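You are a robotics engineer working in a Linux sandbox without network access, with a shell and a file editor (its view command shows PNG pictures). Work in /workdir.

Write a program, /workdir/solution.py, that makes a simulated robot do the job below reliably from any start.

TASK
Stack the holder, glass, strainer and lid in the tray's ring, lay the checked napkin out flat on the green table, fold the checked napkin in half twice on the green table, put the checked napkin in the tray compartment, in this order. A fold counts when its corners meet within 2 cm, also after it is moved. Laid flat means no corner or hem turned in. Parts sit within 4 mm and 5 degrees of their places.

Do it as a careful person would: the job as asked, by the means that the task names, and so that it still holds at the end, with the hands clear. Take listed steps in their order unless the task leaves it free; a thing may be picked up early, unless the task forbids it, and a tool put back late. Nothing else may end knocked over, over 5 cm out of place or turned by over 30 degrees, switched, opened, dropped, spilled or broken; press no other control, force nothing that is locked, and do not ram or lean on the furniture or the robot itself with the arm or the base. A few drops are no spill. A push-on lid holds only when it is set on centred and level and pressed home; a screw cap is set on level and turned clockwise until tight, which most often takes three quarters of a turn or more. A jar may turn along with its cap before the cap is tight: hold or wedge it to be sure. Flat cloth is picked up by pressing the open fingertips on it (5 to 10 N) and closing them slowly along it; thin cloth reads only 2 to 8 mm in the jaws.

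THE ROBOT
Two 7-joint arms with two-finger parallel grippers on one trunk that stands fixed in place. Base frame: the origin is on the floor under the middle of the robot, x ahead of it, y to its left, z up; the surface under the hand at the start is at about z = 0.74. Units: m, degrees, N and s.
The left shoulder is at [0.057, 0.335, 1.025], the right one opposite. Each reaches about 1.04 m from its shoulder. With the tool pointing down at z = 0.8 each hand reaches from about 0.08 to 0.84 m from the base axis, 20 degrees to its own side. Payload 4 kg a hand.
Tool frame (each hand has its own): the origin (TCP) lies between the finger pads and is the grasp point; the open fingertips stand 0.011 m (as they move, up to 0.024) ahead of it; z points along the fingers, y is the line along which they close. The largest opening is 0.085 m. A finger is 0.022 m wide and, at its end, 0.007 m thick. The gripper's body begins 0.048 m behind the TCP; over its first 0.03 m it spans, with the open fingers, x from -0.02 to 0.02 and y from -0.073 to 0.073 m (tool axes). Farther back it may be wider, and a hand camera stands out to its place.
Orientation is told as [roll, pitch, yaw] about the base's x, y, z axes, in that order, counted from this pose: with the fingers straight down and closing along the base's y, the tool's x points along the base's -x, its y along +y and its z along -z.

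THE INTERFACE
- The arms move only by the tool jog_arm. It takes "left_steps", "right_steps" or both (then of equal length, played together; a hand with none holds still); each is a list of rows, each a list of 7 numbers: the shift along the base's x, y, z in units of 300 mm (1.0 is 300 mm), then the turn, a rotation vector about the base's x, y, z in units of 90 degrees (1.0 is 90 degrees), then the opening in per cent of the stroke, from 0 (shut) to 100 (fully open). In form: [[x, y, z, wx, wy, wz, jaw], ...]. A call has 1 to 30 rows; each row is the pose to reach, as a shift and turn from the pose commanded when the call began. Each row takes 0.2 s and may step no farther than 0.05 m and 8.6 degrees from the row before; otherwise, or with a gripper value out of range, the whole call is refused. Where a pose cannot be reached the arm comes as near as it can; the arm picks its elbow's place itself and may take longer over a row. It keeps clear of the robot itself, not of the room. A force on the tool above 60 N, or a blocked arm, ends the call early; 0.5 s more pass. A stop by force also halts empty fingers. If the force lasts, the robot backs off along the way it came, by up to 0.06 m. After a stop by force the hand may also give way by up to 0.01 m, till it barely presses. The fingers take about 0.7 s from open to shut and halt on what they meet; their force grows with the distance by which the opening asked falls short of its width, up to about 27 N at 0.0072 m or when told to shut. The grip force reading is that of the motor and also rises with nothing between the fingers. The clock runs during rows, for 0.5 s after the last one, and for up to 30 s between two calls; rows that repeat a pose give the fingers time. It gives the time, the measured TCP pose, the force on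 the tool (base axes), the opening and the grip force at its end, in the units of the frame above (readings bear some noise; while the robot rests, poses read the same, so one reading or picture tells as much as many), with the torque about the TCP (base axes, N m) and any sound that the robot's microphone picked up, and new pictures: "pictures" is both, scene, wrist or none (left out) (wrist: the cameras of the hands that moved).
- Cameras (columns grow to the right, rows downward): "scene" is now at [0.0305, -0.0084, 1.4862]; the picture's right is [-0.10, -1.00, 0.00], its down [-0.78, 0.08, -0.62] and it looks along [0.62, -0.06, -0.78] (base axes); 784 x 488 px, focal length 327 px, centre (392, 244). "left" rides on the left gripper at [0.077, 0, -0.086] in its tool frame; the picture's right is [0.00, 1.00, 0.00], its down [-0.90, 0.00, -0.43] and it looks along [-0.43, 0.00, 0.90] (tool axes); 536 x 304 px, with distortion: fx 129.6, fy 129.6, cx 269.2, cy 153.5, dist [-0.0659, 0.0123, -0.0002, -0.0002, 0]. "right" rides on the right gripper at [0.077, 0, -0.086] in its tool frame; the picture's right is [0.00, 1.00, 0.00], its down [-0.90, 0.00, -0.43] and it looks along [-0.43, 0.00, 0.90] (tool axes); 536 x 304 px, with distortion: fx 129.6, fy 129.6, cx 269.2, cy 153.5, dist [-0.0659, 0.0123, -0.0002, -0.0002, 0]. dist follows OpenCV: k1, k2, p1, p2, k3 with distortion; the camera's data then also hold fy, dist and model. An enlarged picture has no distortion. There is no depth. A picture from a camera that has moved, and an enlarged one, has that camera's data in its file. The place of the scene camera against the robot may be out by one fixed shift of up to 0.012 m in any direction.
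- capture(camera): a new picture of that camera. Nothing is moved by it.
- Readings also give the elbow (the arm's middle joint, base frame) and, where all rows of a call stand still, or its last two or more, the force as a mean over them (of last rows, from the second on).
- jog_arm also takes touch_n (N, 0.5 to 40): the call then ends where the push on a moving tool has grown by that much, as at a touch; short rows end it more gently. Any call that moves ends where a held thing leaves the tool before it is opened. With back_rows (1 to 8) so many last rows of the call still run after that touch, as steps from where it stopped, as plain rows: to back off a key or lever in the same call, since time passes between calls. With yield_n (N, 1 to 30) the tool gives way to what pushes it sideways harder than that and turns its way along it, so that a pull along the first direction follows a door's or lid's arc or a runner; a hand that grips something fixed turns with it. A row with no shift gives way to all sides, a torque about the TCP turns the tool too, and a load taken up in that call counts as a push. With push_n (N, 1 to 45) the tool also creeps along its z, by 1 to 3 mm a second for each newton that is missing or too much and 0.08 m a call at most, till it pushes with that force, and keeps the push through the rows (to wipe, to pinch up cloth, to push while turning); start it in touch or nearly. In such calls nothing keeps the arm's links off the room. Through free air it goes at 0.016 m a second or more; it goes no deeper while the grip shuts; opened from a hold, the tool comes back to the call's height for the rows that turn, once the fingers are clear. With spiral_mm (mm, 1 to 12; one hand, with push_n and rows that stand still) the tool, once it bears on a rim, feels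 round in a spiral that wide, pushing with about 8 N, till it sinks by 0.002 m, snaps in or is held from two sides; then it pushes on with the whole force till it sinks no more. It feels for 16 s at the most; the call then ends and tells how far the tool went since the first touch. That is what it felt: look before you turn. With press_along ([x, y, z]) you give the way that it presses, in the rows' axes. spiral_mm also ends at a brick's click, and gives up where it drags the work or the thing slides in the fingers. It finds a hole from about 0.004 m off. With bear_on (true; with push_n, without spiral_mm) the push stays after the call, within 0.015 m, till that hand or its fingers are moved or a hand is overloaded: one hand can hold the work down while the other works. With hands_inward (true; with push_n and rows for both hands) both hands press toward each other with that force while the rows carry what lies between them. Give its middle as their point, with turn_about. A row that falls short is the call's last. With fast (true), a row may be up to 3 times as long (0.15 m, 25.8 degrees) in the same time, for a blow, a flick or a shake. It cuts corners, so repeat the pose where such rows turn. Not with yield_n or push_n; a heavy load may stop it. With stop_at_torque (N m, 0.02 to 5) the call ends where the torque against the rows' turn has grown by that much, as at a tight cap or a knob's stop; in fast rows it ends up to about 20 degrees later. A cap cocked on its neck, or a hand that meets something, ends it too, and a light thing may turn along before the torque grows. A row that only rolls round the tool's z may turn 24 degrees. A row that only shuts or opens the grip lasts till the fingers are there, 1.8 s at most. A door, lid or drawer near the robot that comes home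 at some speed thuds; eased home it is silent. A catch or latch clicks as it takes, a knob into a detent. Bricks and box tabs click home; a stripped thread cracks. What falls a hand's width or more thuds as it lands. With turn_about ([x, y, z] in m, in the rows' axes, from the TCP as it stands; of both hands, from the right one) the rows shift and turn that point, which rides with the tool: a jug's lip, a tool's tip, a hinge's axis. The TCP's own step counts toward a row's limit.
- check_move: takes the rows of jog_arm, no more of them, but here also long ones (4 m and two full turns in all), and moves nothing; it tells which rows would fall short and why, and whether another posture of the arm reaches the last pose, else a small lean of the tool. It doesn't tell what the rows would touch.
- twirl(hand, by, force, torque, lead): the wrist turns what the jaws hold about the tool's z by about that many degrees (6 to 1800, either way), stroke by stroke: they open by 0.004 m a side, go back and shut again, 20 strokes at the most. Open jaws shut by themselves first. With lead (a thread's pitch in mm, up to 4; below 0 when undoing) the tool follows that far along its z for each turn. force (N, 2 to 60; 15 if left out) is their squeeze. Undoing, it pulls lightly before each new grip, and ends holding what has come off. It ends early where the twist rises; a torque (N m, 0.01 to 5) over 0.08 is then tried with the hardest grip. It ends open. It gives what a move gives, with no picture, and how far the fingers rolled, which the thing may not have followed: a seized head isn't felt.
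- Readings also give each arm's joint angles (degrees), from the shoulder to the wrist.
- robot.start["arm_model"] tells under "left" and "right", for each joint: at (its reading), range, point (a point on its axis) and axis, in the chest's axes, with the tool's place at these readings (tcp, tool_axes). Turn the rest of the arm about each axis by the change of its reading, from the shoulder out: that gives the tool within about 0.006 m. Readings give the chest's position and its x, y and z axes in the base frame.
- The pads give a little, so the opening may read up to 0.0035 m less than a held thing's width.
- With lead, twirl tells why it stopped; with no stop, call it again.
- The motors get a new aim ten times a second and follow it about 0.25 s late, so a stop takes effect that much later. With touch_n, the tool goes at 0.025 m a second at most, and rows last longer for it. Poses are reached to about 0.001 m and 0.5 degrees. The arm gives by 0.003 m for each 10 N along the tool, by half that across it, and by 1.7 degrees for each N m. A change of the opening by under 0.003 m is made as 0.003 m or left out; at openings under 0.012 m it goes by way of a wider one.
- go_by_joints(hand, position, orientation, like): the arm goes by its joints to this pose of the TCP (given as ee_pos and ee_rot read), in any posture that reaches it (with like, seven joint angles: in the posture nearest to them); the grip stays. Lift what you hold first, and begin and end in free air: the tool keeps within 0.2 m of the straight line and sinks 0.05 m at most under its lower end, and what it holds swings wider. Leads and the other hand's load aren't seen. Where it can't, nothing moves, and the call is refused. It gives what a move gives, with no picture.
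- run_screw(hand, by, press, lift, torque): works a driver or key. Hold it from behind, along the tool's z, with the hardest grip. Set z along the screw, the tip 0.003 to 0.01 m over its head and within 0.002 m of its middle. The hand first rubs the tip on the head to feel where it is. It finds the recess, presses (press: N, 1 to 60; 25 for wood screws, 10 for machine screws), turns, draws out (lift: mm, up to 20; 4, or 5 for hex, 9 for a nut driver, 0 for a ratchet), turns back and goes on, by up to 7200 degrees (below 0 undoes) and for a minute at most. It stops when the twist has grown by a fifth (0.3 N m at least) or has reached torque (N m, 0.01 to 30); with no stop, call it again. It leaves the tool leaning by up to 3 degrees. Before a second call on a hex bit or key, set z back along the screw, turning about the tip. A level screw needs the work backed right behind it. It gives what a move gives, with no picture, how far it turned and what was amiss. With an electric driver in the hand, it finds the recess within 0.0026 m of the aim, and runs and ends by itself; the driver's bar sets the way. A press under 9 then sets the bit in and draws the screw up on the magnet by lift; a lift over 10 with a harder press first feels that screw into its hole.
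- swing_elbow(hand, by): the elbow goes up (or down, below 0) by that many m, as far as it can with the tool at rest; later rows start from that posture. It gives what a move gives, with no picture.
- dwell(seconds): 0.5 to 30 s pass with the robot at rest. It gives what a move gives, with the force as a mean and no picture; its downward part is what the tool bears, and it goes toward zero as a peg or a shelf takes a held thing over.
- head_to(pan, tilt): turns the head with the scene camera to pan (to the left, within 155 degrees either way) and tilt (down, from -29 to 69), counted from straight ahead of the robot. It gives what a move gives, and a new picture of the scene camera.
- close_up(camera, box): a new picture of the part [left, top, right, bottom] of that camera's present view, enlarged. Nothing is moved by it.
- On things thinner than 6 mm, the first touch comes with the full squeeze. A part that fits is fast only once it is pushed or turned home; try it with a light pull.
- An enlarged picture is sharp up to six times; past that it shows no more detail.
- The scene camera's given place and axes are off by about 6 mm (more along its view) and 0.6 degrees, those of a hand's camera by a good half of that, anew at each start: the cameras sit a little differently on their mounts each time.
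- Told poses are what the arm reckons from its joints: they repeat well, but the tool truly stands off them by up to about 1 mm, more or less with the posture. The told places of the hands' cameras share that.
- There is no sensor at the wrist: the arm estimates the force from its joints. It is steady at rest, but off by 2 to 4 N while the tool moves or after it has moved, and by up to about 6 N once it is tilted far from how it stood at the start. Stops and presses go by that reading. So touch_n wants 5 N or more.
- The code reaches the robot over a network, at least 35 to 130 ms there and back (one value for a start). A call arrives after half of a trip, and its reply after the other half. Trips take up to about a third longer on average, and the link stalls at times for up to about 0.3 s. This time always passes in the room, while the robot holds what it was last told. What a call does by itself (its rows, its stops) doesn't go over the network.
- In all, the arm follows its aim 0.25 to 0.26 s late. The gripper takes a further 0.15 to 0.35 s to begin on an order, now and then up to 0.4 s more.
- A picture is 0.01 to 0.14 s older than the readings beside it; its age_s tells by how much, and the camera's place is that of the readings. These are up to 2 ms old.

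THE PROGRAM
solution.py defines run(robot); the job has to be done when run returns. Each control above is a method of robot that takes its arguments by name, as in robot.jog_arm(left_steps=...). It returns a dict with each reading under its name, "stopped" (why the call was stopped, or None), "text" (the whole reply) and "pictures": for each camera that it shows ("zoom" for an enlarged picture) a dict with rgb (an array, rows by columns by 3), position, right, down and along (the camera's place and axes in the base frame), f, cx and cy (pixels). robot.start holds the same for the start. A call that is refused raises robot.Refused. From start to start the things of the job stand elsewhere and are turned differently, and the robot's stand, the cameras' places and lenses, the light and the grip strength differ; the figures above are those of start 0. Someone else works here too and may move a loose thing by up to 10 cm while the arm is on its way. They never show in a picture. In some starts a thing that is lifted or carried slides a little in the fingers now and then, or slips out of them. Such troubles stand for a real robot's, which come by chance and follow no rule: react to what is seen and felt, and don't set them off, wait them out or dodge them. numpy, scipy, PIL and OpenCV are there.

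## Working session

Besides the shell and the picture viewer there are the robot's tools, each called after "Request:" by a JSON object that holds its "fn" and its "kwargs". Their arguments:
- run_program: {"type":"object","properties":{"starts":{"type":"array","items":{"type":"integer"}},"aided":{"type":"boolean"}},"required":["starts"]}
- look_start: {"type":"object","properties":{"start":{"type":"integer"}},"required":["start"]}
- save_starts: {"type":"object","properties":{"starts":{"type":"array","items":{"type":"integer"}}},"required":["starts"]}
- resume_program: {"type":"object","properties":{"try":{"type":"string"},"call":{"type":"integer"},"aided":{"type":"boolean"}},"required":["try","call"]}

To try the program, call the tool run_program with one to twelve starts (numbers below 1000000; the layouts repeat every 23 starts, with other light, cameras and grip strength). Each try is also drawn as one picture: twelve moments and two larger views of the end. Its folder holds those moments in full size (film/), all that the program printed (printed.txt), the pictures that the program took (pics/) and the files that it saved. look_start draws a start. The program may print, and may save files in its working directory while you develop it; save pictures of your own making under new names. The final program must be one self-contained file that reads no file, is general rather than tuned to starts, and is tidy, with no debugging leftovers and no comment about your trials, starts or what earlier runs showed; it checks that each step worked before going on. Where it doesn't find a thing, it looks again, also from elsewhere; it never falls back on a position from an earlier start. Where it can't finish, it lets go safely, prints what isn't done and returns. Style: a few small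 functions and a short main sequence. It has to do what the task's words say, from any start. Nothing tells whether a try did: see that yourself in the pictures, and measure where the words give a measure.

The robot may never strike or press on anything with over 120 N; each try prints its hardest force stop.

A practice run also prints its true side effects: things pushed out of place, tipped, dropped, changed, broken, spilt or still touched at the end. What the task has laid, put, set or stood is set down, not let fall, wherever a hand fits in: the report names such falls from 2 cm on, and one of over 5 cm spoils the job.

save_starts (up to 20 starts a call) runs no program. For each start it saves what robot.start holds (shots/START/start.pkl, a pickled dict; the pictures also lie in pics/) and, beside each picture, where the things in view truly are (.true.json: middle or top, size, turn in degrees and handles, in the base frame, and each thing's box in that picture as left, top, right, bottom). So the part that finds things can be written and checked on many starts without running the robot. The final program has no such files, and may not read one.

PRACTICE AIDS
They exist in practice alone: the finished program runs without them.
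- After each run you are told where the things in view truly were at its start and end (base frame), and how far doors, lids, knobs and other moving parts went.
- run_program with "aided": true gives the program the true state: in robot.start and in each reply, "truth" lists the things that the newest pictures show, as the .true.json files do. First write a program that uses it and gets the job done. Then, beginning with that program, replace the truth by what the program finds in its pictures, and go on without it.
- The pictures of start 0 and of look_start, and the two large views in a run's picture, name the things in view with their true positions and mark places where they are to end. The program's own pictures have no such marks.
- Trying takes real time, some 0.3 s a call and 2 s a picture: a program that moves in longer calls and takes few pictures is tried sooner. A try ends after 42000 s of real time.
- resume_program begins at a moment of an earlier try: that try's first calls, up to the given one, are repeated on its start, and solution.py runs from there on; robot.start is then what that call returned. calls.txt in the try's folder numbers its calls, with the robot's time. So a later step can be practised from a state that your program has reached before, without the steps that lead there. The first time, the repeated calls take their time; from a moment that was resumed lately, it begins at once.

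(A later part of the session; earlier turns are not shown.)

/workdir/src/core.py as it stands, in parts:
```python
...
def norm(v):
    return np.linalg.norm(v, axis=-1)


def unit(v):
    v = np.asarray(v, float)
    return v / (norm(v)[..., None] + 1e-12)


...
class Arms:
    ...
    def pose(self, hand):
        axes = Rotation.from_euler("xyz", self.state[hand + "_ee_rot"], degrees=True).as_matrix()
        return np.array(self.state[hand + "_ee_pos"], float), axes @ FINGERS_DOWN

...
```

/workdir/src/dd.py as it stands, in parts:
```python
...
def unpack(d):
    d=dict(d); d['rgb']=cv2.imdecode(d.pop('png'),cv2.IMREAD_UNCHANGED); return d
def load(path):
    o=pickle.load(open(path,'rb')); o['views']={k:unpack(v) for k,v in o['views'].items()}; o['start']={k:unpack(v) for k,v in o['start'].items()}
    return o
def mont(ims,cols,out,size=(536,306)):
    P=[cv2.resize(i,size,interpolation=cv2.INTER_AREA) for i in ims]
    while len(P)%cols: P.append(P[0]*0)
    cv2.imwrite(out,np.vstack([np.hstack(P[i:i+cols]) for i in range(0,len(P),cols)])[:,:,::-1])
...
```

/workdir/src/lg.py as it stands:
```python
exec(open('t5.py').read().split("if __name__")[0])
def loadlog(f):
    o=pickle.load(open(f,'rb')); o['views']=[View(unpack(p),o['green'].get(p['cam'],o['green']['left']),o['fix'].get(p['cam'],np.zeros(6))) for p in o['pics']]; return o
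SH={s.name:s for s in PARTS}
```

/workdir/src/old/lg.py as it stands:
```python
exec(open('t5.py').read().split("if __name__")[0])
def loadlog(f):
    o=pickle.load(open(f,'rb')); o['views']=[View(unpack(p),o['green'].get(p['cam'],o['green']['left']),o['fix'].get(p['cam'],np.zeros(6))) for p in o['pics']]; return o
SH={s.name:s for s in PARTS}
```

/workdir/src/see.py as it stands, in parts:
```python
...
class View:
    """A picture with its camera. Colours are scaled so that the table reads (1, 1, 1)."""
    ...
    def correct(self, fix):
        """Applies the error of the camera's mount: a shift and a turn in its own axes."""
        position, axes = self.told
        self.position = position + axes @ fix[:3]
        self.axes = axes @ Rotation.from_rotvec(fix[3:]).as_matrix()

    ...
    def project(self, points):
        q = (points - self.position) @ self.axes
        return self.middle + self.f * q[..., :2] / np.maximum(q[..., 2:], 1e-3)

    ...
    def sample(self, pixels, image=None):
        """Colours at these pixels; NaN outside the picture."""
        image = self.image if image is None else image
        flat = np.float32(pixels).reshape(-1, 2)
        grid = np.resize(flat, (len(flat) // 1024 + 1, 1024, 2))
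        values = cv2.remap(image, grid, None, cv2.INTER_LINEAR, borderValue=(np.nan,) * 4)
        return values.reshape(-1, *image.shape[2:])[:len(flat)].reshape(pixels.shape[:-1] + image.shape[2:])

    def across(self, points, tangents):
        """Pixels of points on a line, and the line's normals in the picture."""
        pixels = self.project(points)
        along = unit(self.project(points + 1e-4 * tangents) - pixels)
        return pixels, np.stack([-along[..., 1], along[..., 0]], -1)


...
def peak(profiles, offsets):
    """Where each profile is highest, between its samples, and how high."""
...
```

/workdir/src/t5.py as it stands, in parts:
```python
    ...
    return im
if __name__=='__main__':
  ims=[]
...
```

Request:
{"fn": "run_program", "kwargs": {"starts": [0,1,2,3,4,5,6,7,8,9,10,11], "aided": true}}

```text
start 0: the program ran to its end; ended at 22 s after 27 calls; force stops 0; side effects: none; picture: runs/032_start0/film.png
truly, at the start (base frame, m): glass holder middle [0.759, 0.194, 0.779], turned 115.0 degrees; tea glass middle [0.621, 0.229, 0.795], turned 45.0 degrees; tea strainer middle [0.531, 0.211, 0.783], turned -92.0 degrees; strainer lid middle [0.412, 0.24, 0.763], turned -164.0 degrees; checked napkin middle [0.632, -0.328, 0.751], its own corners [[0.587, -0.175, 0.741], [0.435, -0.311, 0.741], [0.694, -0.449, 0.741], [0.83, -0.337, 0.741]], 57% lying open; green table top [0.715, -0.09, 0.74], turned -90.0 degrees; tray compartment top [0.528, -0.005, 0.746], turned -90.0 degrees; tea tray middle [0.58, -0.005, 0.75], turned -90.0 degrees
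truly, at the end (base frame, m): glass holder middle [0.759, 0.194, 0.779], turned 115.0 degrees; tea glass middle [0.621, 0.229, 0.795], turned 45.0 degrees; tea strainer middle [0.531, 0.211, 0.783], turned -92.0 degrees; strainer lid middle [0.412, 0.24, 0.763], turned -164.0 degrees; checked napkin middle [0.632, -0.328, 0.751], its own corners [[0.587, -0.175, 0.741], [0.435, -0.311, 0.741], [0.694, -0.449, 0.741], [0.83, -0.337, 0.741]], 57% lying open; green table top [0.715, -0.09, 0.74], turned -90.0 degrees; tray compartment top [0.528, -0.005, 0.746], turned -90.0 degrees; tea tray middle [0.58, -0.005, 0.75], turned -90.0 degrees
truly, parts that move: work kitchen light switch turns from 0 (shut) to 14 (open) degrees: 14 at the start, 14 to 14 on the way, 14 at the end; hall light switch turns from 0 (shut) to 14 (open) degrees: 14 at the start, 14 to 14 on the way, 14 at the end; shoe brush drawer slides from 0 (shut) to 192 (open) mm: 0 at the start, 0 to 0 on the way, 0 at the end
(0.2, -0.2, 0) end [ 0.   0.6 -0.1] [0.0, 0.0, 0.0]
  pic None [0.5422 0.4408 1.1331]
  dwell [ 0.   0.7 -0.1] [0.0, 0.0, 0.0]
  dwell [ 0.   0.6 -0.1] [0.0, 0.0, 0.0]
  pic [0.5422 0.4408 1.1331]
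(0, 0, -0.05) end [ 0.4 -0.6  0.6] [0.0, 0.0, 0.0]
  pic None [0.5427 0.44   1.0834]
  dwell [ 0.4 -0.5  0.6] [0.0, 0.0, 0.0]
  dwell [ 0.4 -0.5  0.6] [0.0, 0.0, 0.0]
  pic [0.5426 0.4402 1.0834]
(-0.004, 0, 0) end [-0.2  0.3 -0.6] [0.0, 0.0, 0.0]
  pic None [0.5383 0.4405 1.0832]
  dwell [-0.1  0.3 -0.6] [0.0, 0.0, 0.0]
  dwell [-0.1  0.3 -0.5] [0.0, 0.0, 0.0]
  pic [0.5385 0.4404 1.0832]
(-0.2, 0.1, 0) end [ 0.  -0.4  0.1] [0.0, 0.0, 0.0]
  pic None [0.3387 0.5403 1.0833]
  dwell [ 1.  -0.3 -0.2] [0.0, 0.0, 0.0]
  dwell [ 1.  -0.3 -0.1] [0.0, 0.0, 0.0]
  pic [0.3393 0.5402 1.0833]
(0, 0.002, 0) end [-0.7  0.2  0.2] [0.0, 0.0, 0.0]
  pic None [0.3387 0.5421 1.0832]
  dwell [-0.7  0.2  0.2] [0.0, 0.0, 0.0]
  dwell [-0.7  0.2  0.2] [0.0, 0.0, 0.0]
  pic [0.3387 0.5421 1.0833]

start 1: the program ran to its end; ended at 0 s after 2 calls; force stops 0; side effects: none; picture: runs/032_start1/film.png
truly, at the start (base frame, m): glass holder middle [0.712, 0.372, 0.774], turned 6.0 degrees; tea glass middle [0.578, 0.415, 0.795], turned -13.0 degrees; tea strainer middle [0.47, 0.384, 0.783], turned -90.0 degrees; strainer lid middle [0.389, 0.403, 0.766], turned 74.0 degrees; checked napkin middle [0.562, -0.107, 0.751], its own corners [[0.485, 0.031, 0.741], [0.366, -0.135, 0.741], [0.649, -0.214, 0.741], [0.757, -0.072, 0.741]], 57% lying open; green table top [0.665, 0.11, 0.74], turned -90.0 degrees; tray compartment top [0.478, 0.195, 0.746], turned -90.0 degrees; narrow board middle [0.525, 0.384, 0.746], turned -90.0 degrees; tea tray middle [0.53, 0.195, 0.75], turned -90.0 degrees
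truly, at the end (base frame, m): glass holder middle [0.712, 0.372, 0.774], turned 6.0 degrees; tea glass middle [0.578, 0.415, 0.795], turned -13.0 degrees; tea strainer middle [0.47, 0.384, 0.783], turned -90.0 degrees; strainer lid middle [0.389, 0.403, 0.766], turned 74.0 degrees; checked napkin middle [0.562, -0.107, 0.751], its own corners [[0.485, 0.031, 0.741], [0.366, -0.135, 0.741], [0.649, -0.214, 0.741], [0.757, -0.072, 0.741]], 57% lying open; green table top [0.665, 0.11, 0.74], turned -90.0 degrees; tray compartment top [0.478, 0.195, 0.746], turned -90.0 degrees; narrow board middle [0.525, 0.384, 0.746], turned -90.0 degrees; tea tray middle [0.53, 0.195, 0.75], turned -90.0 degrees

start 2: the program ran to its end; ended at 0 s after 2 calls; force stops 0; side effects: none; picture: runs/032_start2/film.png
truly, at the start (base frame, m): glass holder middle [0.749, 0.306, 0.781], turned 66.0 degrees; tea glass middle [0.658, 0.25, 0.795], turned -90.0 degrees; tea strainer middle [0.575, 0.25, 0.783], turned -90.0 degrees; strainer lid middle [0.496, 0.31, 0.763], turned -103.0 degrees; checked napkin middle [0.634, -0.294, 0.752], its own corners [[0.567, -0.177, 0.741], [0.437, -0.3, 0.741], [0.71, -0.409, 0.741], [0.832, -0.28, 0.741]], 56% lying open; green table top [0.765, -0.04, 0.74], turned -90.0 degrees; tray compartment top [0.578, 0.045, 0.746], turned -90.0 degrees; narrow board middle [0.63, 0.25, 0.746], turned -90.0 degrees; tea tray middle [0.63, 0.045, 0.75], turned -90.0 degrees
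truly, at the end (base frame, m): glass holder middle [0.749, 0.306, 0.781], turned 66.0 degrees; tea glass middle [0.658, 0.25, 0.795], turned -90.0 degrees; tea strainer middle [0.575, 0.25, 0.783], turned -90.0 degrees; strainer lid middle [0.496, 0.31, 0.763], turned -103.0 degrees; checked napkin middle [0.634, -0.294, 0.752], its own corners [[0.567, -0.177, 0.741], [0.437, -0.3, 0.741], [0.71, -0.409, 0.741], [0.832, -0.28, 0.741]], 56% lying open; green table top [0.765, -0.04, 0.74], turned -90.0 degrees; tray compartment top [0.578, 0.045, 0.746], turned -90.0 degrees; narrow board middle [0.63, 0.25, 0.746], turned -90.0 degrees; tea tray middle [0.63, 0.045, 0.75], turned -90.0 degrees

start 3: the program ran to its end; ended at 0 s after 2 calls; force stops 0; side effects: none; picture: runs/032_start3/film.png
truly, at the start (base frame, m): glass holder middle [0.725, 0.345, 0.781], turned -28.0 degrees; tea glass middle [0.616, 0.324, 0.795], turned -86.0 degrees; tea strainer middle [0.533, 0.319, 0.783], turned -86.0 degrees; strainer lid middle [0.447, 0.345, 0.766], turned 120.0 degrees; checked napkin middle [0.639, -0.208, 0.752], its own corners [[0.576, -0.089, 0.74], [0.441, -0.213, 0.741], [0.714, -0.323, 0.741], [0.837, -0.195, 0.741]], 56% lying open; green table top [0.715, 0.01, 0.74], turned -90.0 degrees; tray compartment top [0.528, 0.095, 0.746], turned -90.0 degrees; narrow board middle [0.588, 0.322, 0.746], turned -86.0 degrees; tea tray middle [0.58, 0.095, 0.75], turned -90.0 degrees
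truly, at the end (base frame, m): glass holder middle [0.725, 0.345, 0.781], turned -28.0 degrees; tea glass middle [0.616, 0.324, 0.795], turned -86.0 degrees; tea strainer middle [0.533, 0.319, 0.783], turned -86.0 degrees; strainer lid middle [0.447, 0.345, 0.766], turned 120.0 degrees; checked napkin middle [0.639, -0.208, 0.752], its own corners [[0.576, -0.089, 0.74], [0.441, -0.213, 0.741], [0.714, -0.323, 0.741], [0.837, -0.195, 0.741]], 56% lying open; green table top [0.715, 0.01, 0.74], turned -90.0 degrees; tray compartment top [0.528, 0.095, 0.746], turned -90.0 degrees; narrow board middle [0.588, 0.322, 0.746], turned -86.0 degrees; tea tray middle [0.58, 0.095, 0.75], turned -90.0 degrees

start 4: the program ran to its end; ended at 0 s after 2 calls; force stops 0; side effects: none; picture: runs/032_start4/film.png
truly, at the start (base frame, m): glass holder middle [0.757, 0.297, 0.781], turned -31.0 degrees; tea glass middle [0.642, 0.241, 0.795], turned -90.0 degrees; tea strainer middle [0.559, 0.241, 0.783], turned -90.0 degrees; strainer lid middle [0.467, 0.233, 0.766], turned -126.0 degrees; checked napkin middle [0.623, -0.239, 0.751], its own corners [[0.542, -0.101, 0.741], [0.428, -0.27, 0.741], [0.712, -0.345, 0.741], [0.818, -0.202, 0.741]], 57% lying open; green table top [0.765, -0.04, 0.74], turned -90.0 degrees; tray compartment top [0.578, 0.045, 0.746], turned -90.0 degrees; narrow board middle [0.614, 0.241, 0.746], turned -90.0 degrees; tea tray middle [0.63, 0.045, 0.75], turned -90.0 degrees
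truly, at the end (base frame, m): glass holder middle [0.757, 0.297, 0.781], turned -31.0 degrees; tea glass middle [0.642, 0.241, 0.795], turned -90.0 degrees; tea strainer middle [0.559, 0.241, 0.783], turned -90.0 degrees; strainer lid middle [0.467, 0.233, 0.766], turned -126.0 degrees; checked napkin middle [0.623, -0.239, 0.751], its own corners [[0.542, -0.101, 0.741], [0.428, -0.27, 0.741], [0.712, -0.345, 0.741], [0.818, -0.202, 0.741]], 57% lying open; green table top [0.765, -0.04, 0.74], turned -90.0 degrees; tray compartment top [0.578, 0.045, 0.746], turned -90.0 degrees; narrow board middle [0.614, 0.241, 0.746], turned -90.0 degrees; tea tray middle [0.63, 0.045, 0.75], turned -90.0 degrees

start 5: the program ran to its end; ended at 0 s after 2 calls; force stops 0; side effects: none; picture: runs/032_start5/film.png
truly, at the start (base frame, m): glass holder middle [0.727, 0.334, 0.781], turned -103.0 degrees; tea glass middle [0.639, 0.361, 0.795], turned -103.0 degrees; tea strainer middle [0.558, 0.38, 0.783], turned -103.0 degrees; strainer lid middle [0.485, 0.397, 0.766], turned -103.0 degrees; checked napkin middle [0.629, -0.196, 0.751], its own corners [[0.565, -0.05, 0.741], [0.432, -0.204, 0.741], [0.705, -0.308, 0.741], [0.827, -0.18, 0.741]], 57% lying open; green table top [0.715, 0.06, 0.74], turned -90.0 degrees; tray compartment top [0.528, 0.145, 0.746], turned -90.0 degrees; narrow board middle [0.611, 0.367, 0.746], turned -103.0 degrees; tea tray middle [0.58, 0.145, 0.75], turned -90.0 degrees
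truly, at the end (base frame, m): glass holder middle [0.727, 0.334, 0.781], turned -103.0 degrees; tea glass middle [0.639, 0.361, 0.795], turned -103.0 degrees; tea strainer middle [0.558, 0.38, 0.783], turned -103.0 degrees; strainer lid middle [0.485, 0.397, 0.766], turned -103.0 degrees; checked napkin middle [0.629, -0.196, 0.751], its own corners [[0.565, -0.05, 0.741], [0.432, -0.204, 0.741], [0.705, -0.308, 0.741], [0.827, -0.18, 0.741]], 57% lying open; green table top [0.715, 0.06, 0.74], turned -90.0 degrees; tray compartment top [0.528, 0.145, 0.746], turned -90.0 degrees; narrow board middle [0.611, 0.367, 0.746], turned -103.0 degrees; tea tray middle [0.58, 0.145, 0.75], turned -90.0 degrees

start 6: the program ran to its end; ended at 0 s after 2 calls; force stops 0; side effects: none; picture: runs/032_start6/film.png
truly, at the start (base frame, m): glass holder middle [0.777, 0.372, 0.776], turned 22.0 degrees; tea glass middle [0.672, 0.272, 0.795], turned -98.0 degrees; tea strainer middle [0.592, 0.304, 0.783], turned -90.0 degrees; strainer lid middle [0.491, 0.316, 0.766], turned 114.0 degrees; checked napkin middle [0.642, -0.208, 0.751], its own corners [[0.565, -0.07, 0.741], [0.446, -0.236, 0.741], [0.729, -0.315, 0.741], [0.837, -0.173, 0.741]], 57% lying open; green table top [0.765, 0.01, 0.74], turned -90.0 degrees; tray compartment top [0.578, 0.095, 0.746], turned -90.0 degrees
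truly, at the end (base frame, m): glass holder middle [0.777, 0.372, 0.776], turned 22.0 degrees; tea glass middle [0.672, 0.272, 0.795], turned -98.0 degrees; tea strainer middle [0.592, 0.304, 0.783], turned -90.0 degrees; strainer lid middle [0.491, 0.316, 0.766], turned 114.0 degrees; checked napkin middle [0.642, -0.208, 0.751], its own corners [[0.565, -0.07, 0.741], [0.446, -0.236, 0.741], [0.729, -0.315, 0.741], [0.837, -0.173, 0.741]], 57% lying open; green table top [0.765, 0.01, 0.74], turned -90.0 degrees; tray compartment top [0.578, 0.095, 0.746], turned -90.0 degrees

start 7: the program ran to its end; ended at 0 s after 2 calls; force stops 0; side effects: none; picture: runs/032_start7/film.png
truly, at the start (base frame, m): glass holder middle [0.737, 0.384, 0.781], turned 103.0 degrees; tea glass middle [0.612, 0.44, 0.795], turned 26.0 degrees; tea strainer middle [0.5, 0.398, 0.783], turned -90.0 degrees; strainer lid middle [0.416, 0.385, 0.766], turned 75.0 degrees; checked napkin middle [0.581, -0.125, 0.751], its own corners [[0.513, 0.02, 0.741], [0.383, -0.137, 0.741], [0.66, -0.237, 0.741], [0.778, -0.106, 0.741]], 57% lying open; green table top [0.715, 0.11, 0.74], turned -90.0 degrees; tray compartment top [0.528, 0.195, 0.746], turned -90.0 degrees; narrow board middle [0.58, 0.4, 0.746], turned -90.0 degrees; tea tray middle [0.58, 0.195, 0.75], turned -90.0 degrees
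truly, at the end (base frame, m): glass holder middle [0.737, 0.384, 0.781], turned 103.0 degrees; tea glass middle [0.612, 0.44, 0.795], turned 26.0 degrees; tea strainer middle [0.5, 0.398, 0.783], turned -90.0 degrees; strainer lid middle [0.416, 0.385, 0.766], turned 75.0 degrees; checked napkin middle [0.581, -0.125, 0.751], its own corners [[0.513, 0.02, 0.741], [0.383, -0.137, 0.741], [0.66, -0.237, 0.741], [0.778, -0.106, 0.741]], 57% lying open; green table top [0.715, 0.11, 0.74], turned -90.0 degrees; tray compartment top [0.528, 0.195, 0.746], turned -90.0 degrees; narrow board middle [0.58, 0.4, 0.746], turned -90.0 degrees; tea tray middle [0.58, 0.195, 0.75], turned -90.0 degrees

start 8: the program ran to its end; ended at 0 s after 2 calls; force stops 0; side effects: none; picture: runs/032_start8/film.png
truly, at the start (base frame, m): glass holder middle [0.71, 0.41, 0.781], turned -175.0 degrees; tea glass middle [0.607, 0.386, 0.795], turned -93.0 degrees; tea strainer middle [0.524, 0.389, 0.783], turned -93.0 degrees; strainer lid middle [0.405, 0.379, 0.764], turned -83.0 degrees; checked napkin middle [0.64, -0.091, 0.752], its own corners [[0.557, 0.015, 0.741], [0.445, -0.126, 0.741], [0.732, -0.193, 0.741], [0.834, -0.049, 0.741]], 56% lying open; green table top [0.715, 0.11, 0.74], turned -90.0 degrees; tray compartment top [0.528, 0.195, 0.746], turned -90.0 degrees; narrow board middle [0.579, 0.387, 0.746], turned -93.0 degrees; tea tray middle [0.58, 0.195, 0.75], turned -90.0 degrees
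truly, at the end (base frame, m): glass holder middle [0.71, 0.41, 0.781], turned -175.0 degrees; tea glass middle [0.607, 0.386, 0.795], turned -93.0 degrees; tea strainer middle [0.524, 0.389, 0.783], turned -93.0 degrees; strainer lid middle [0.405, 0.379, 0.764], turned -83.0 degrees; checked napkin middle [0.64, -0.091, 0.752], its own corners [[0.557, 0.015, 0.741], [0.445, -0.126, 0.741], [0.732, -0.193, 0.741], [0.834, -0.049, 0.741]], 56% lying open; green table top [0.715, 0.11, 0.74], turned -90.0 degrees; tray compartment top [0.528, 0.195, 0.746], turned -90.0 degrees; narrow board middle [0.579, 0.387, 0.746], turned -93.0 degrees; tea tray middle [0.58, 0.195, 0.75], turned -90.0 degrees

start 9: the program ran to its end; ended at 0 s after 2 calls; force stops 0; side effects: none; picture: runs/032_start9/film.png
truly, at the start (base frame, m): glass holder middle [0.715, 0.295, 0.781], turned 126.0 degrees; tea glass middle [0.617, 0.291, 0.795], turned -89.0 degrees; tea strainer middle [0.509, 0.339, 0.783], turned -1.0 degrees; strainer lid middle [0.416, 0.312, 0.764], turned -89.0 degrees; checked napkin middle [0.666, -0.23, 0.751], its own corners [[0.591, -0.117, 0.74], [0.469, -0.248, 0.741], [0.751, -0.339, 0.741], [0.862, -0.201, 0.741]], 56% lying open; green table top [0.715, 0.01, 0.74], turned -90.0 degrees; tray compartment top [0.528, 0.095, 0.746], turned -90.0 degrees; narrow board middle [0.589, 0.291, 0.746], turned -89.0 degrees; tea tray middle [0.58, 0.095, 0.75], turned -90.0 degrees
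truly, at the end (base frame, m): glass holder middle [0.715, 0.295, 0.781], turned 126.0 degrees; tea glass middle [0.617, 0.291, 0.795], turned -89.0 degrees; tea strainer middle [0.509, 0.339, 0.783], turned -1.0 degrees; strainer lid middle [0.416, 0.312, 0.764], turned -89.0 degrees; checked napkin middle [0.666, -0.23, 0.751], its own corners [[0.591, -0.117, 0.74], [0.469, -0.248, 0.741], [0.751, -0.339, 0.741], [0.862, -0.201, 0.741]], 56% lying open; green table top [0.715, 0.01, 0.74], turned -90.0 degrees; tray compartment top [0.528, 0.095, 0.746], turned -90.0 degrees; narrow board middle [0.589, 0.291, 0.746], turned -89.0 degrees; tea tray middle [0.58, 0.095, 0.75], turned -90.0 degrees

start 10: the program ran to its end; ended at 0 s after 2 calls; force stops 0; side effects: none; picture: runs/032_start10/film.png
truly, at the start (base frame, m): glass holder middle [0.788, 0.284, 0.781], turned 33.0 degrees; tea glass middle [0.66, 0.287, 0.795], turned -92.0 degrees; tea strainer middle [0.577, 0.29, 0.783], turned -92.0 degrees; strainer lid middle [0.475, 0.351, 0.764], turned 128.0 degrees; checked napkin middle [0.713, -0.197, 0.752], its own corners [[0.604, -0.117, 0.74], [0.537, -0.286, 0.741], [0.83, -0.269, 0.741], [0.887, -0.101, 0.741]], 56% lying open; green table top [0.765, 0.01, 0.74], turned -90.0 degrees; tray compartment top [0.578, 0.095, 0.746], turned -90.0 degrees; narrow board middle [0.632, 0.288, 0.746], turned -92.0 degrees; tea tray middle [0.63, 0.095, 0.75], turned -90.0 degrees
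truly, at the end (base frame, m): glass holder middle [0.788, 0.284, 0.781], turned 33.0 degrees; tea glass middle [0.66, 0.287, 0.795], turned -92.0 degrees; tea strainer middle [0.577, 0.29, 0.783], turned -92.0 degrees; strainer lid middle [0.475, 0.351, 0.764], turned 128.0 degrees; checked napkin middle [0.713, -0.197, 0.752], its own corners [[0.604, -0.117, 0.74], [0.537, -0.286, 0.741], [0.83, -0.269, 0.741], [0.887, -0.101, 0.741]], 56% lying open; green table top [0.765, 0.01, 0.74], turned -90.0 degrees; tray compartment top [0.578, 0.095, 0.746], turned -90.0 degrees; narrow board middle [0.632, 0.288, 0.746], turned -92.0 degrees; tea tray middle [0.63, 0.095, 0.75], turned -90.0 degrees

start 11: the program ran to its end; ended at 0 s after 2 calls; force stops 0; side effects: none; picture: runs/032_start11/film.png
truly, at the start (base frame, m): glass holder middle [0.782, 0.239, 0.781], turned 29.0 degrees; tea glass middle [0.66, 0.256, 0.795], turned -89.0 degrees; tea strainer middle [0.577, 0.255, 0.783], turned -89.0 degrees; strainer lid middle [0.474, 0.264, 0.766], turned 79.0 degrees; checked napkin middle [0.706, -0.291, 0.751], its own corners [[0.594, -0.214, 0.741], [0.532, -0.385, 0.741], [0.824, -0.359, 0.741], [0.878, -0.192, 0.741]], 56% lying open; green table top [0.765, -0.04, 0.74], turned -90.0 degrees; tray compartment top [0.578, 0.045, 0.746], turned -90.0 degrees; narrow board middle [0.632, 0.256, 0.746], turned -89.0 degrees; tea tray middle [0.63, 0.045, 0.75], turned -90.0 degrees
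truly, at the end (base frame, m): glass holder middle [0.782, 0.239, 0.781], turned 29.0 degrees; tea glass middle [0.66, 0.256, 0.795], turned -89.0 degrees; tea strainer middle [0.577, 0.255, 0.783], turned -89.0 degrees; strainer lid middle [0.474, 0.264, 0.766], turned 79.0 degrees; checked napkin middle [0.706, -0.291, 0.751], its own corners [[0.594, -0.214, 0.741], [0.532, -0.385, 0.741], [0.824, -0.359, 0.741], [0.878, -0.192, 0.741]], 56% lying open; green table top [0.765, -0.04, 0.74], turned -90.0 degrees; tray compartment top [0.578, 0.045, 0.746], turned -90.0 degrees; narrow board middle [0.632, 0.256, 0.746], turned -89.0 degrees; tea tray middle [0.63, 0.045, 0.75], turned -90.0 degrees
```

```bash
cd /workdir/src; cat > /tmp/c3.py <<'E'
exec(open('lg.py').read())
ims=[]
for s in range(6):
    o=pickle.load(open(f'/workdir/runs/032_start{s}/log.pkl','rb'))
    for p in o['pics']:
        h=p['cam']; pic=unpack(p); v=View(pic,(1,1,1)); P,A=o['pose'][h]; im=pic['rgb'].copy()
        print(s,h,o['w'][h],p['box'],p['f'],(v.position-P)@A)
        for sg in(-1,1):
            for a,b in (((0.011,0.0425,0.011),(0.011,0.0495,0.011)),((0.011,0.0425,0.011),(-0.011,0.0425,0.011)),((-0.011,0.0425,0.011),(-0.011,0.0425,-0.02)),((0.011,0.0495,0.011),(0.011,0.0495,-0.01))):
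                u=v.project(P+(np.array([a,b])*[1,sg,1])@A.T); cv2.line(im,tuple(map(int,u[0])),tuple(map(int,u[1])),(255,0,255),1)
        ims.append(im)
mont(ims,3,'/tmp/a.png',(640,364))
E
python3 - < /tmp/c3.py
```

```text
0 left 0.0853 [194, 149, 343, 234] 445.8 [ 0.0767  0.0002 -0.0859]
0 right 0.0853 [196, 149, 345, 234] 445.6 [ 0.0764 -0.0013 -0.0857]
1 left 0.0853 [195, 149, 344, 234] 445.8 [ 0.077   0.     -0.0856]
1 right 0.0853 [195, 148, 345, 233] 442.8 [ 0.0758 -0.0001 -0.0859]
2 left 0.0851 [195, 150, 343, 234] 448.8 [ 0.0772  0.0003 -0.0862]
2 right 0.0851 [194, 148, 344, 233] 442.8 [ 0.0754  0.0002 -0.0854]
3 left 0.0852 [195, 149, 344, 234] 445.8 [ 0.0767 -0.0006 -0.0857]
3 right 0.0852 [195, 151, 343, 235] 448.6 [ 0.0779  0.0004 -0.0854]
4 left 0.0851 [194, 149, 343, 234] 445.8 [ 0.0766  0.     -0.0859]
4 right 0.0851 [196, 150, 346, 234] 442.5 [ 0.0769 -0.0013 -0.0853]
5 left 0.0852 [195, 150, 344, 234] 445.8 [ 0.0769 -0.0001 -0.0855]
5 right 0.0852 [193, 150, 342, 235] 445.6 [ 0.0775  0.0017 -0.0856]
```

View /tmp/a.png

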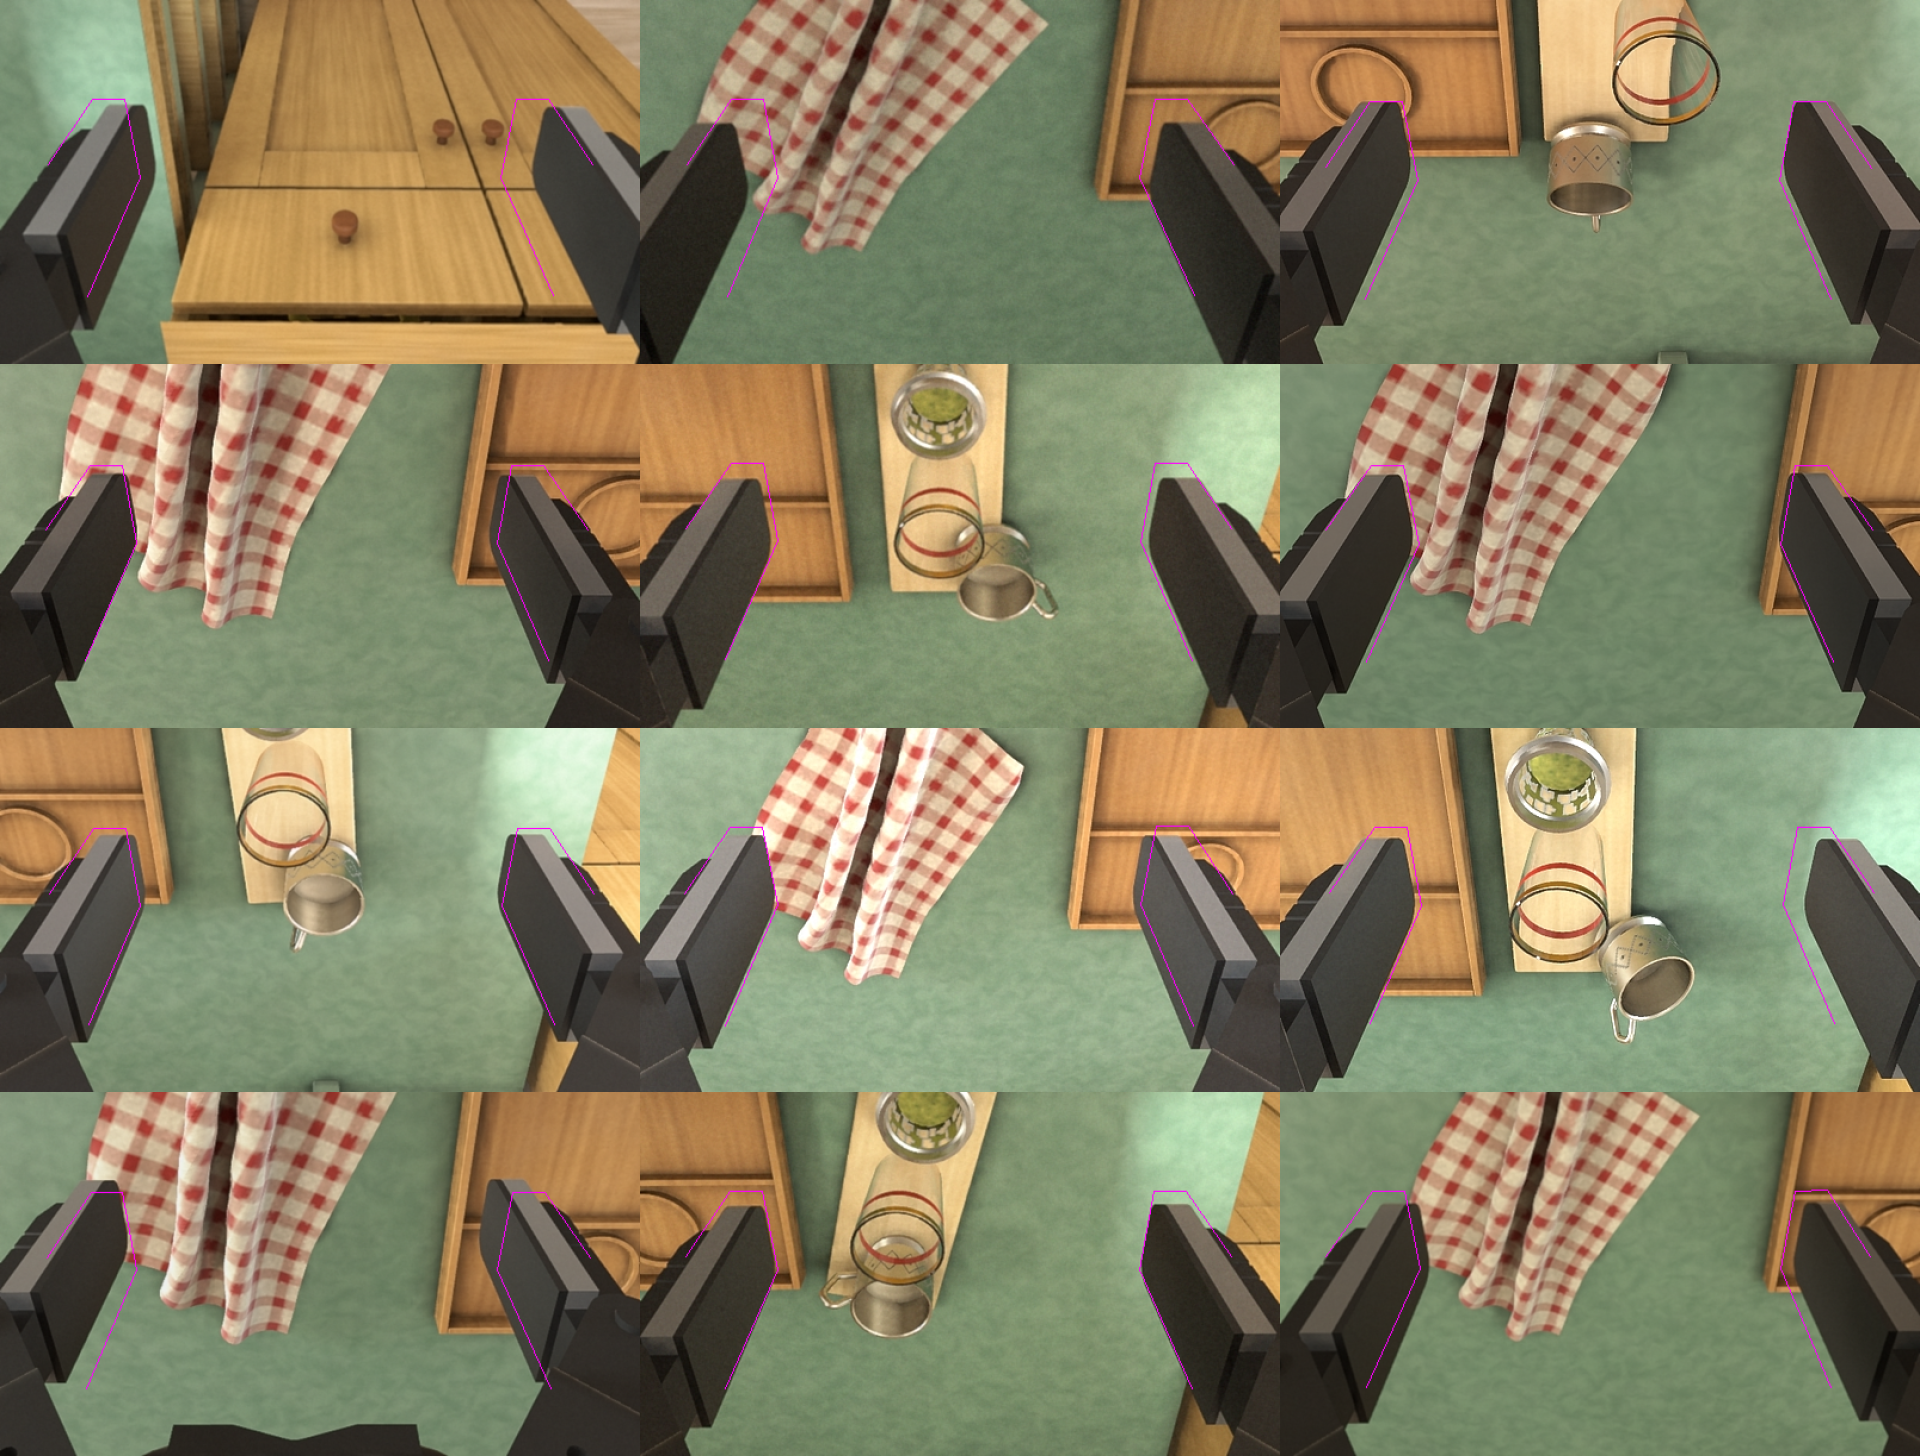

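```bash
cd /workdir/src; cat > /tmp/c4.py <<'E'
exec(open('lg.py').read())
def segs(g):
    xa,tipa,tipb,xc,yb,yc=g
    S=[((xa,0.048,tipa),(xa,0.0445,tipa),4),((0.008,yb,tipb),(-0.007,yb,tipb),8),((xc,yc,0.005),(xc,yc,-0.02),12)]
    P=[];T=[]
    for sg in (1,-1):
        for a,b,n in S:
            a,b=np.array(a)*[1,sg,1],np.array(b)*[1,sg,1]; P+=list(np.linspace(a,b,n)); T+=[sg*unit(b-a)]*n
    return np.array(P),np.array(T)
G0=np.array([0.011,0.0095,0.0095,-0.011,0.0426,0.0426])
def edges(v,pose,g,reach):
    P,T=segs(g); pix,nor=v.across(pose[0]+P@pose[1].T,T@pose[1].T)
    off=np.arange(-reach,reach,0.5); c=np.log(v.sample(pix[:,None]+nor[:,None]*off[:,None]))
    gr=np.gradient(c,axis=1); rise=gr.sum(2) if reach>6 else norm(np.gradient(np.exp(c),axis=1))
    o,s=peak(rise,off); return pix+nor*o[:,None],nor,s>0.02
def res(v,pose,g,fix,e):
    v.correct(fix); P,T=segs(g); return (((v.project(pose[0]+P@pose[1].T)-e[0])*e[1]).sum(1))*e[2]
SIG=np.repeat((0.003,0.006),3)
def fit(v,pose,g):
    x=np.zeros(6); v.correct(x)
    for reach in (35,15,7,4,3):
        e=edges(v,pose,g,reach); x=least_squares(lambda x:np.r_[res(v,pose,g,x,e)*2,x/SIG],x,loss='soft_l1',x_scale=SIG).x; r=res(v,pose,g,x,e)
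    return x,r,e
if __name__=='__main__':
  D=[]
  for s in range(12):
    o=pickle.load(open(f'/workdir/runs/032_start{s}/log.pkl','rb'))
    for p in o['pics']:
        pic=unpack(p); v=View(pic,(128,128,128)); pose=o['pose'][p['cam']]; x,r,e=fit(v,pose,G0); D.append((v,pose,x,e,r))
        print(s,p['cam'],x*1000,np.round(np.percentile(np.abs(r),[50,90]),2))
  print(np.mean([d[2] for d in D],0)*1000,np.std([d[2] for d in D],0)*1000); print(np.round(np.median([d[4] for d in D],0),2))
  def all_(z): return np.concatenate([np.r_[res(v,pose,np.r_[0.011,z[0],z[1],z[2],0.0426,0.0426],f,e)*2,f/SIG] for (v,pose,_,e,_),f in zip(D,z[3:].reshape(-1,6))])
  z=least_squares(all_,np.r_[G0[1:4],np.concatenate([d[2] for d in D])],loss='soft_l1',x_scale=0.003).x; print(z[:3],z[3:].reshape(-1,6).mean(0)*1000,z[3:].reshape(-1,6).std(0)*1000)
E
python3 - < /tmp/c4.py
```

```text
0 left [ -10.7119   -6.1823  -11.4022   -1.638    40.7353 -100.5998] [0.16 2.23]
0 right [ 2.1236 -0.1079  9.0914  0.7682  2.6287  0.5734] [0.1 0.4]
1 left [ 0.0919  9.5458 -1.2374 68.6422  2.5641  1.6621] [1.14 2.58]
1 right [ -4.2966  21.3394 -14.4547 183.9136  49.3784   7.192 ] [1.02 2.5 ]
2 left [-0.3834  5.9519 -0.0935 64.3786  3.4408  2.9864] [1.11 2.99]
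2 right [ 0.9831  8.3601 -4.0592 79.0836  1.1555  1.892 ] [1.1  2.52]
3 left [-0.0625  8.8816 -8.912  83.062   1.0149  0.9411] [1.13 2.28]
3 right [ 0.2547  1.0676 -5.3588  8.7003  7.3411 -6.0546] [0.31 1.45]
4 left [-1.3485  6.9299  4.0755 61.383  -1.4392 -0.5025] [1.11 3.54]
4 right [ -0.2963   2.2352   0.2901   7.1469  -1.8533 -60.3478] [0.53 2.  ]
5 left [ 0.168   5.5345 -3.5825 61.0381  1.5147  4.6846] [1.08 2.68]
5 right [-3.5004  0.5613 -2.0502  5.1641  7.1382 -0.8817] [0.18 0.36]
6 left [ -1.4929  -5.2879 -14.5519 -37.3023   2.9694 -48.6733] [0.43 2.42]
6 right [-0.5619  9.005  -4.1782 84.6023  1.4867 -1.9513] [1.23 2.59]
7 left [ 2.0918 -0.3033  1.2945 -5.4391 -0.6765 -1.2685] [0.18 1.71]
7 right [ -3.0071   8.4829  -4.7607 100.1769   4.761    1.6799] [0.87 2.6 ]
8 left [-0.6395  1.5646 -7.1058 -1.5294  3.2138 -5.7007] [0.08 0.54]
8 right [ 2.8917  4.8632 -3.5685  1.8486 -9.3609 41.0964] [0.41 1.22]
9 left [ 0.2274  0.8637 -3.6192 -0.8503  2.2239  0.9826] [0.06 0.22]
9 right [ 1.4052  7.3901  1.7677 54.0261 -2.7336 -4.7286] [0.82 2.91]
10 left [-1.6043  9.3185 -4.5745 85.1807 -4.1931  1.6332] [1.07 2.56]
10 right [ 3.1979 -1.4291  0.2186  1.4237 -5.6928 -2.724 ] [0.09 0.33]
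11 left [-1.3565  9.7465 -4.5961 72.1481 -0.2799  3.7156] [1.16 2.36]
11 right [-2.3096  0.7763 -4.55   -2.2743 -1.2066 -3.7127] [0.17 1.55]
[-0.7557  4.5462 -3.5799 40.5689  4.3388 -7.0044] [ 2.7848  5.7917  5.2825 49.1562 12.8811 26.5144]
[ 0.81  1.77  1.84  1.21  0.15 -0.13 -0.4  -0.52 -0.51 -0.96 -0.98 -0.16  0.43  1.28  1.51  0.94  1.3   0.48  0.61  0.46  0.3   0.15 -0.12 -0.45
  1.17  1.41  1.06  1.43  0.09 -0.15 -0.4  -0.67 -0.74 -1.13 -0.97 -0.04  1.1   1.85  1.65  1.58  1.19  0.89  0.78  0.45  0.23  0.02 -0.14 -0.39]
[0.0336 0.0138 0.004 ] [ -1.0331 -14.566   -4.5318   2.3273   6.1935  -7.969 ] [ 2.9467  3.2662  5.0643 25.8297 14.4815 26.4587]
```

```bash
cd /workdir/src; cat > /tmp/c5.py <<'E'
__name__='x'; exec(open('/tmp/c4.py').read())
def coarse(v,pose,g):
    v.correct(np.zeros(6)); P,T=segs(g); W=pose[0]+P@pose[1].T; pix,nor=v.across(W,T@pose[1].T)
    sh=np.stack(np.meshgrid(*[np.arange(-0.014,0.0141,0.0007)]*3),-1).reshape(-1,3)
    u=v.project(W-(sh@v.axes.T)[:,None]); im=cv2.GaussianBlur(np.log(v.image).mean(2),(0,0),1.0)
    sc=np.clip(np.nan_to_num(v.sample(u+2.5*nor,im)-v.sample(u-2.5*nor,im)),-0.5,0.5).mean(1)
    return np.r_[sh[sc.argmax()],0,0,0],sc.max()
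def fit(v,pose,g):
    x,sc=coarse(v,pose,g); v.correct(x)
    for reach in (4,3,3):
        e=edges(v,pose,g,reach); x=least_squares(lambda x:np.r_[res(v,pose,g,x,e)*2,x/SIG],x,loss='soft_l1',x_scale=SIG).x; r=res(v,pose,g,x,e)
    return x,r,e,sc
D=[];ims=[]
for s in range(12):
    o=pickle.load(open(f'/workdir/runs/032_start{s}/log.pkl','rb'))
    for p in o['pics']:
        pic=unpack(p); v=View(pic,(128,128,128)); pose=o['pose'][p['cam']]; x,r,e,sc=fit(v,pose,G0); D.append((v,pose,x,e,r))
        print(s,p['cam'],x*1000,np.round(np.percentile(np.abs(r),[50,90]),2),round(sc,2))
        im=cv2.resize(pic['rgb'],None,fx=3,fy=3,interpolation=cv2.INTER_CUBIC)
        for u in v.project(pose[0]+segs(G0)[0]@pose[1].T): cv2.circle(im,tuple(map(int,u*3+1)),2,(255,0,255),-1)
        if s<3: ims+=[np.hstack([im[200:900,:500],im[200:900,-500:]])]
print(np.mean([d[2] for d in D],0)*1000,np.std([d[2] for d in D],0)*1000); print(np.round(np.median([d[4] for d in D],0),2))
mont(ims,2,'/tmp/a.png',(1000,700))
def all_(z): return np.concatenate([np.r_[res(v,pose,np.r_[0.011,z[0],z[1],z[2],0.0426,0.0426],f,e)*2,f/SIG] for (v,pose,_,e,_),f in zip(D,z[3:].reshape(-1,6))])
z=least_squares(all_,np.r_[G0[1:4],np.concatenate([d[2] for d in D])],loss='soft_l1',x_scale=0.003).x; print(z[:3],z[3:].reshape(-1,6).mean(0)*1000,z[3:].reshape(-1,6).std(0)*1000)
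E
python3 - < /tmp/c5.py
```

```text
0 left [-4.2267  7.9665 -0.0545 64.1216 -7.2516 -2.377 ] [0.96 2.85] 0.42
0 right [ 2.2819 -0.202   9.1818 -0.4533  1.4417  1.0339] [0.09 0.25] 0.41
1 left [-0.0952  2.7188  0.7674 -4.4418  3.88    0.9631] [0.05 0.23] 0.41
1 right [ 1.2889  2.9042 -6.7973 29.9055 -2.4697 -2.827 ] [0.51 1.14] 0.4
2 left [-0.3479  5.2914  0.1015 57.4173  3.0715  2.5372] [1.06 2.85] 0.43
2 right [ 0.284   0.8175 -1.8233 -0.5837  5.574  -1.3241] [0.19 1.6 ] 0.4
3 left [-0.0798  8.7831 -8.8823 82.1213  1.1287  0.9334] [1.12 2.22] 0.4
3 right [  2.6409  -0.7677  -4.7988 -11.7116  -7.0772   4.7522] [0.26 1.6 ] 0.41
4 left [-1.5914  1.4763  5.9114 -0.5097  0.3556 -1.3229] [0.09 0.26] 0.41
4 right [ 3.6172  5.1158 -6.2765  1.4762 -0.7444  2.2073] [0.1  0.61] 0.35
5 left [ 0.1413  5.4642 -3.5344 60.4107  1.6405  4.432 ] [1.03 3.02] 0.43
5 right [-3.8383  0.2097 -1.9421  1.5046  9.1873 -2.3245] [0.14 0.45] 0.42
6 left [-2.3833  4.3934 -5.9909 -3.6907 -0.6029 -2.5658] [0.08 0.39] 0.4
6 right [-0.1522  1.0367 -1.7595  1.1881 -0.8794  0.2825] [0.23 1.13] 0.4
7 left [ 2.2915 -0.4171  1.3275 -7.0092 -1.8144  0.0408] [0.18 1.47] 0.43
7 right [ -4.1662  -1.6555   0.232    2.8143   4.3691 -16.221 ] [0.18 0.55] 0.38
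8 left [ 0.0693 10.3779 -9.5699 85.5931 -0.9881 -2.5834] [1.01 2.3 ] 0.42
8 right [-0.4221  2.8658 -0.0551 -0.6416 -3.2263 -0.1047] [0.13 0.63] 0.39
9 left [ 0.2946  0.8304 -3.6278 -1.2584  1.8376  1.3111] [0.08 0.28] 0.43
9 right [ 1.6577  2.6929  3.2486  1.0779 -4.9394 -4.0086] [0.08 0.24] 0.38
10 left [-1.7406  1.0814 -2.045  -0.6216 -3.0238  1.7206] [0.07 0.25] 0.4
10 right [ 3.3226 -1.4743  0.2194  1.0905 -6.633  -2.5992] [0.06 0.36] 0.39
11 left [-1.4496  9.3127 -4.4791 67.7374  0.1516  2.8421] [1.12 2.67] 0.4
11 right [-2.7154  0.8101 -4.633  -2.853   0.9918 -6.0036] [0.19 1.35] 0.33
[-0.2216  2.9013 -1.8867 17.6118 -0.2509 -0.8836] [ 2.1984  3.4146  4.2982 31.234   3.9305  4.1247]
[ 0.    0.    0.04  0.    0.87 -0.05 -0.21 -0.23 -0.2  -0.09 -0.21 -0.    0.03  0.    0.02  0.06  0.03  0.03  0.08  0.04  0.08  0.08 -0.03 -0.05
  0.51  0.23  0.    0.03  0.64 -0.14 -0.22 -0.13 -0.3  -0.35 -0.17  0.05  0.14  0.14  0.03  0.13  0.12  0.04  0.05  0.06  0.03  0.06  0.01 -0.07]
[0.0358 0.0149 0.0038] [ -0.171  -14.0499  -2.8432   4.6718  -0.6056  -0.6893] [ 2.2244  2.5272  3.9312 23.6507  5.1756  4.8186]
```

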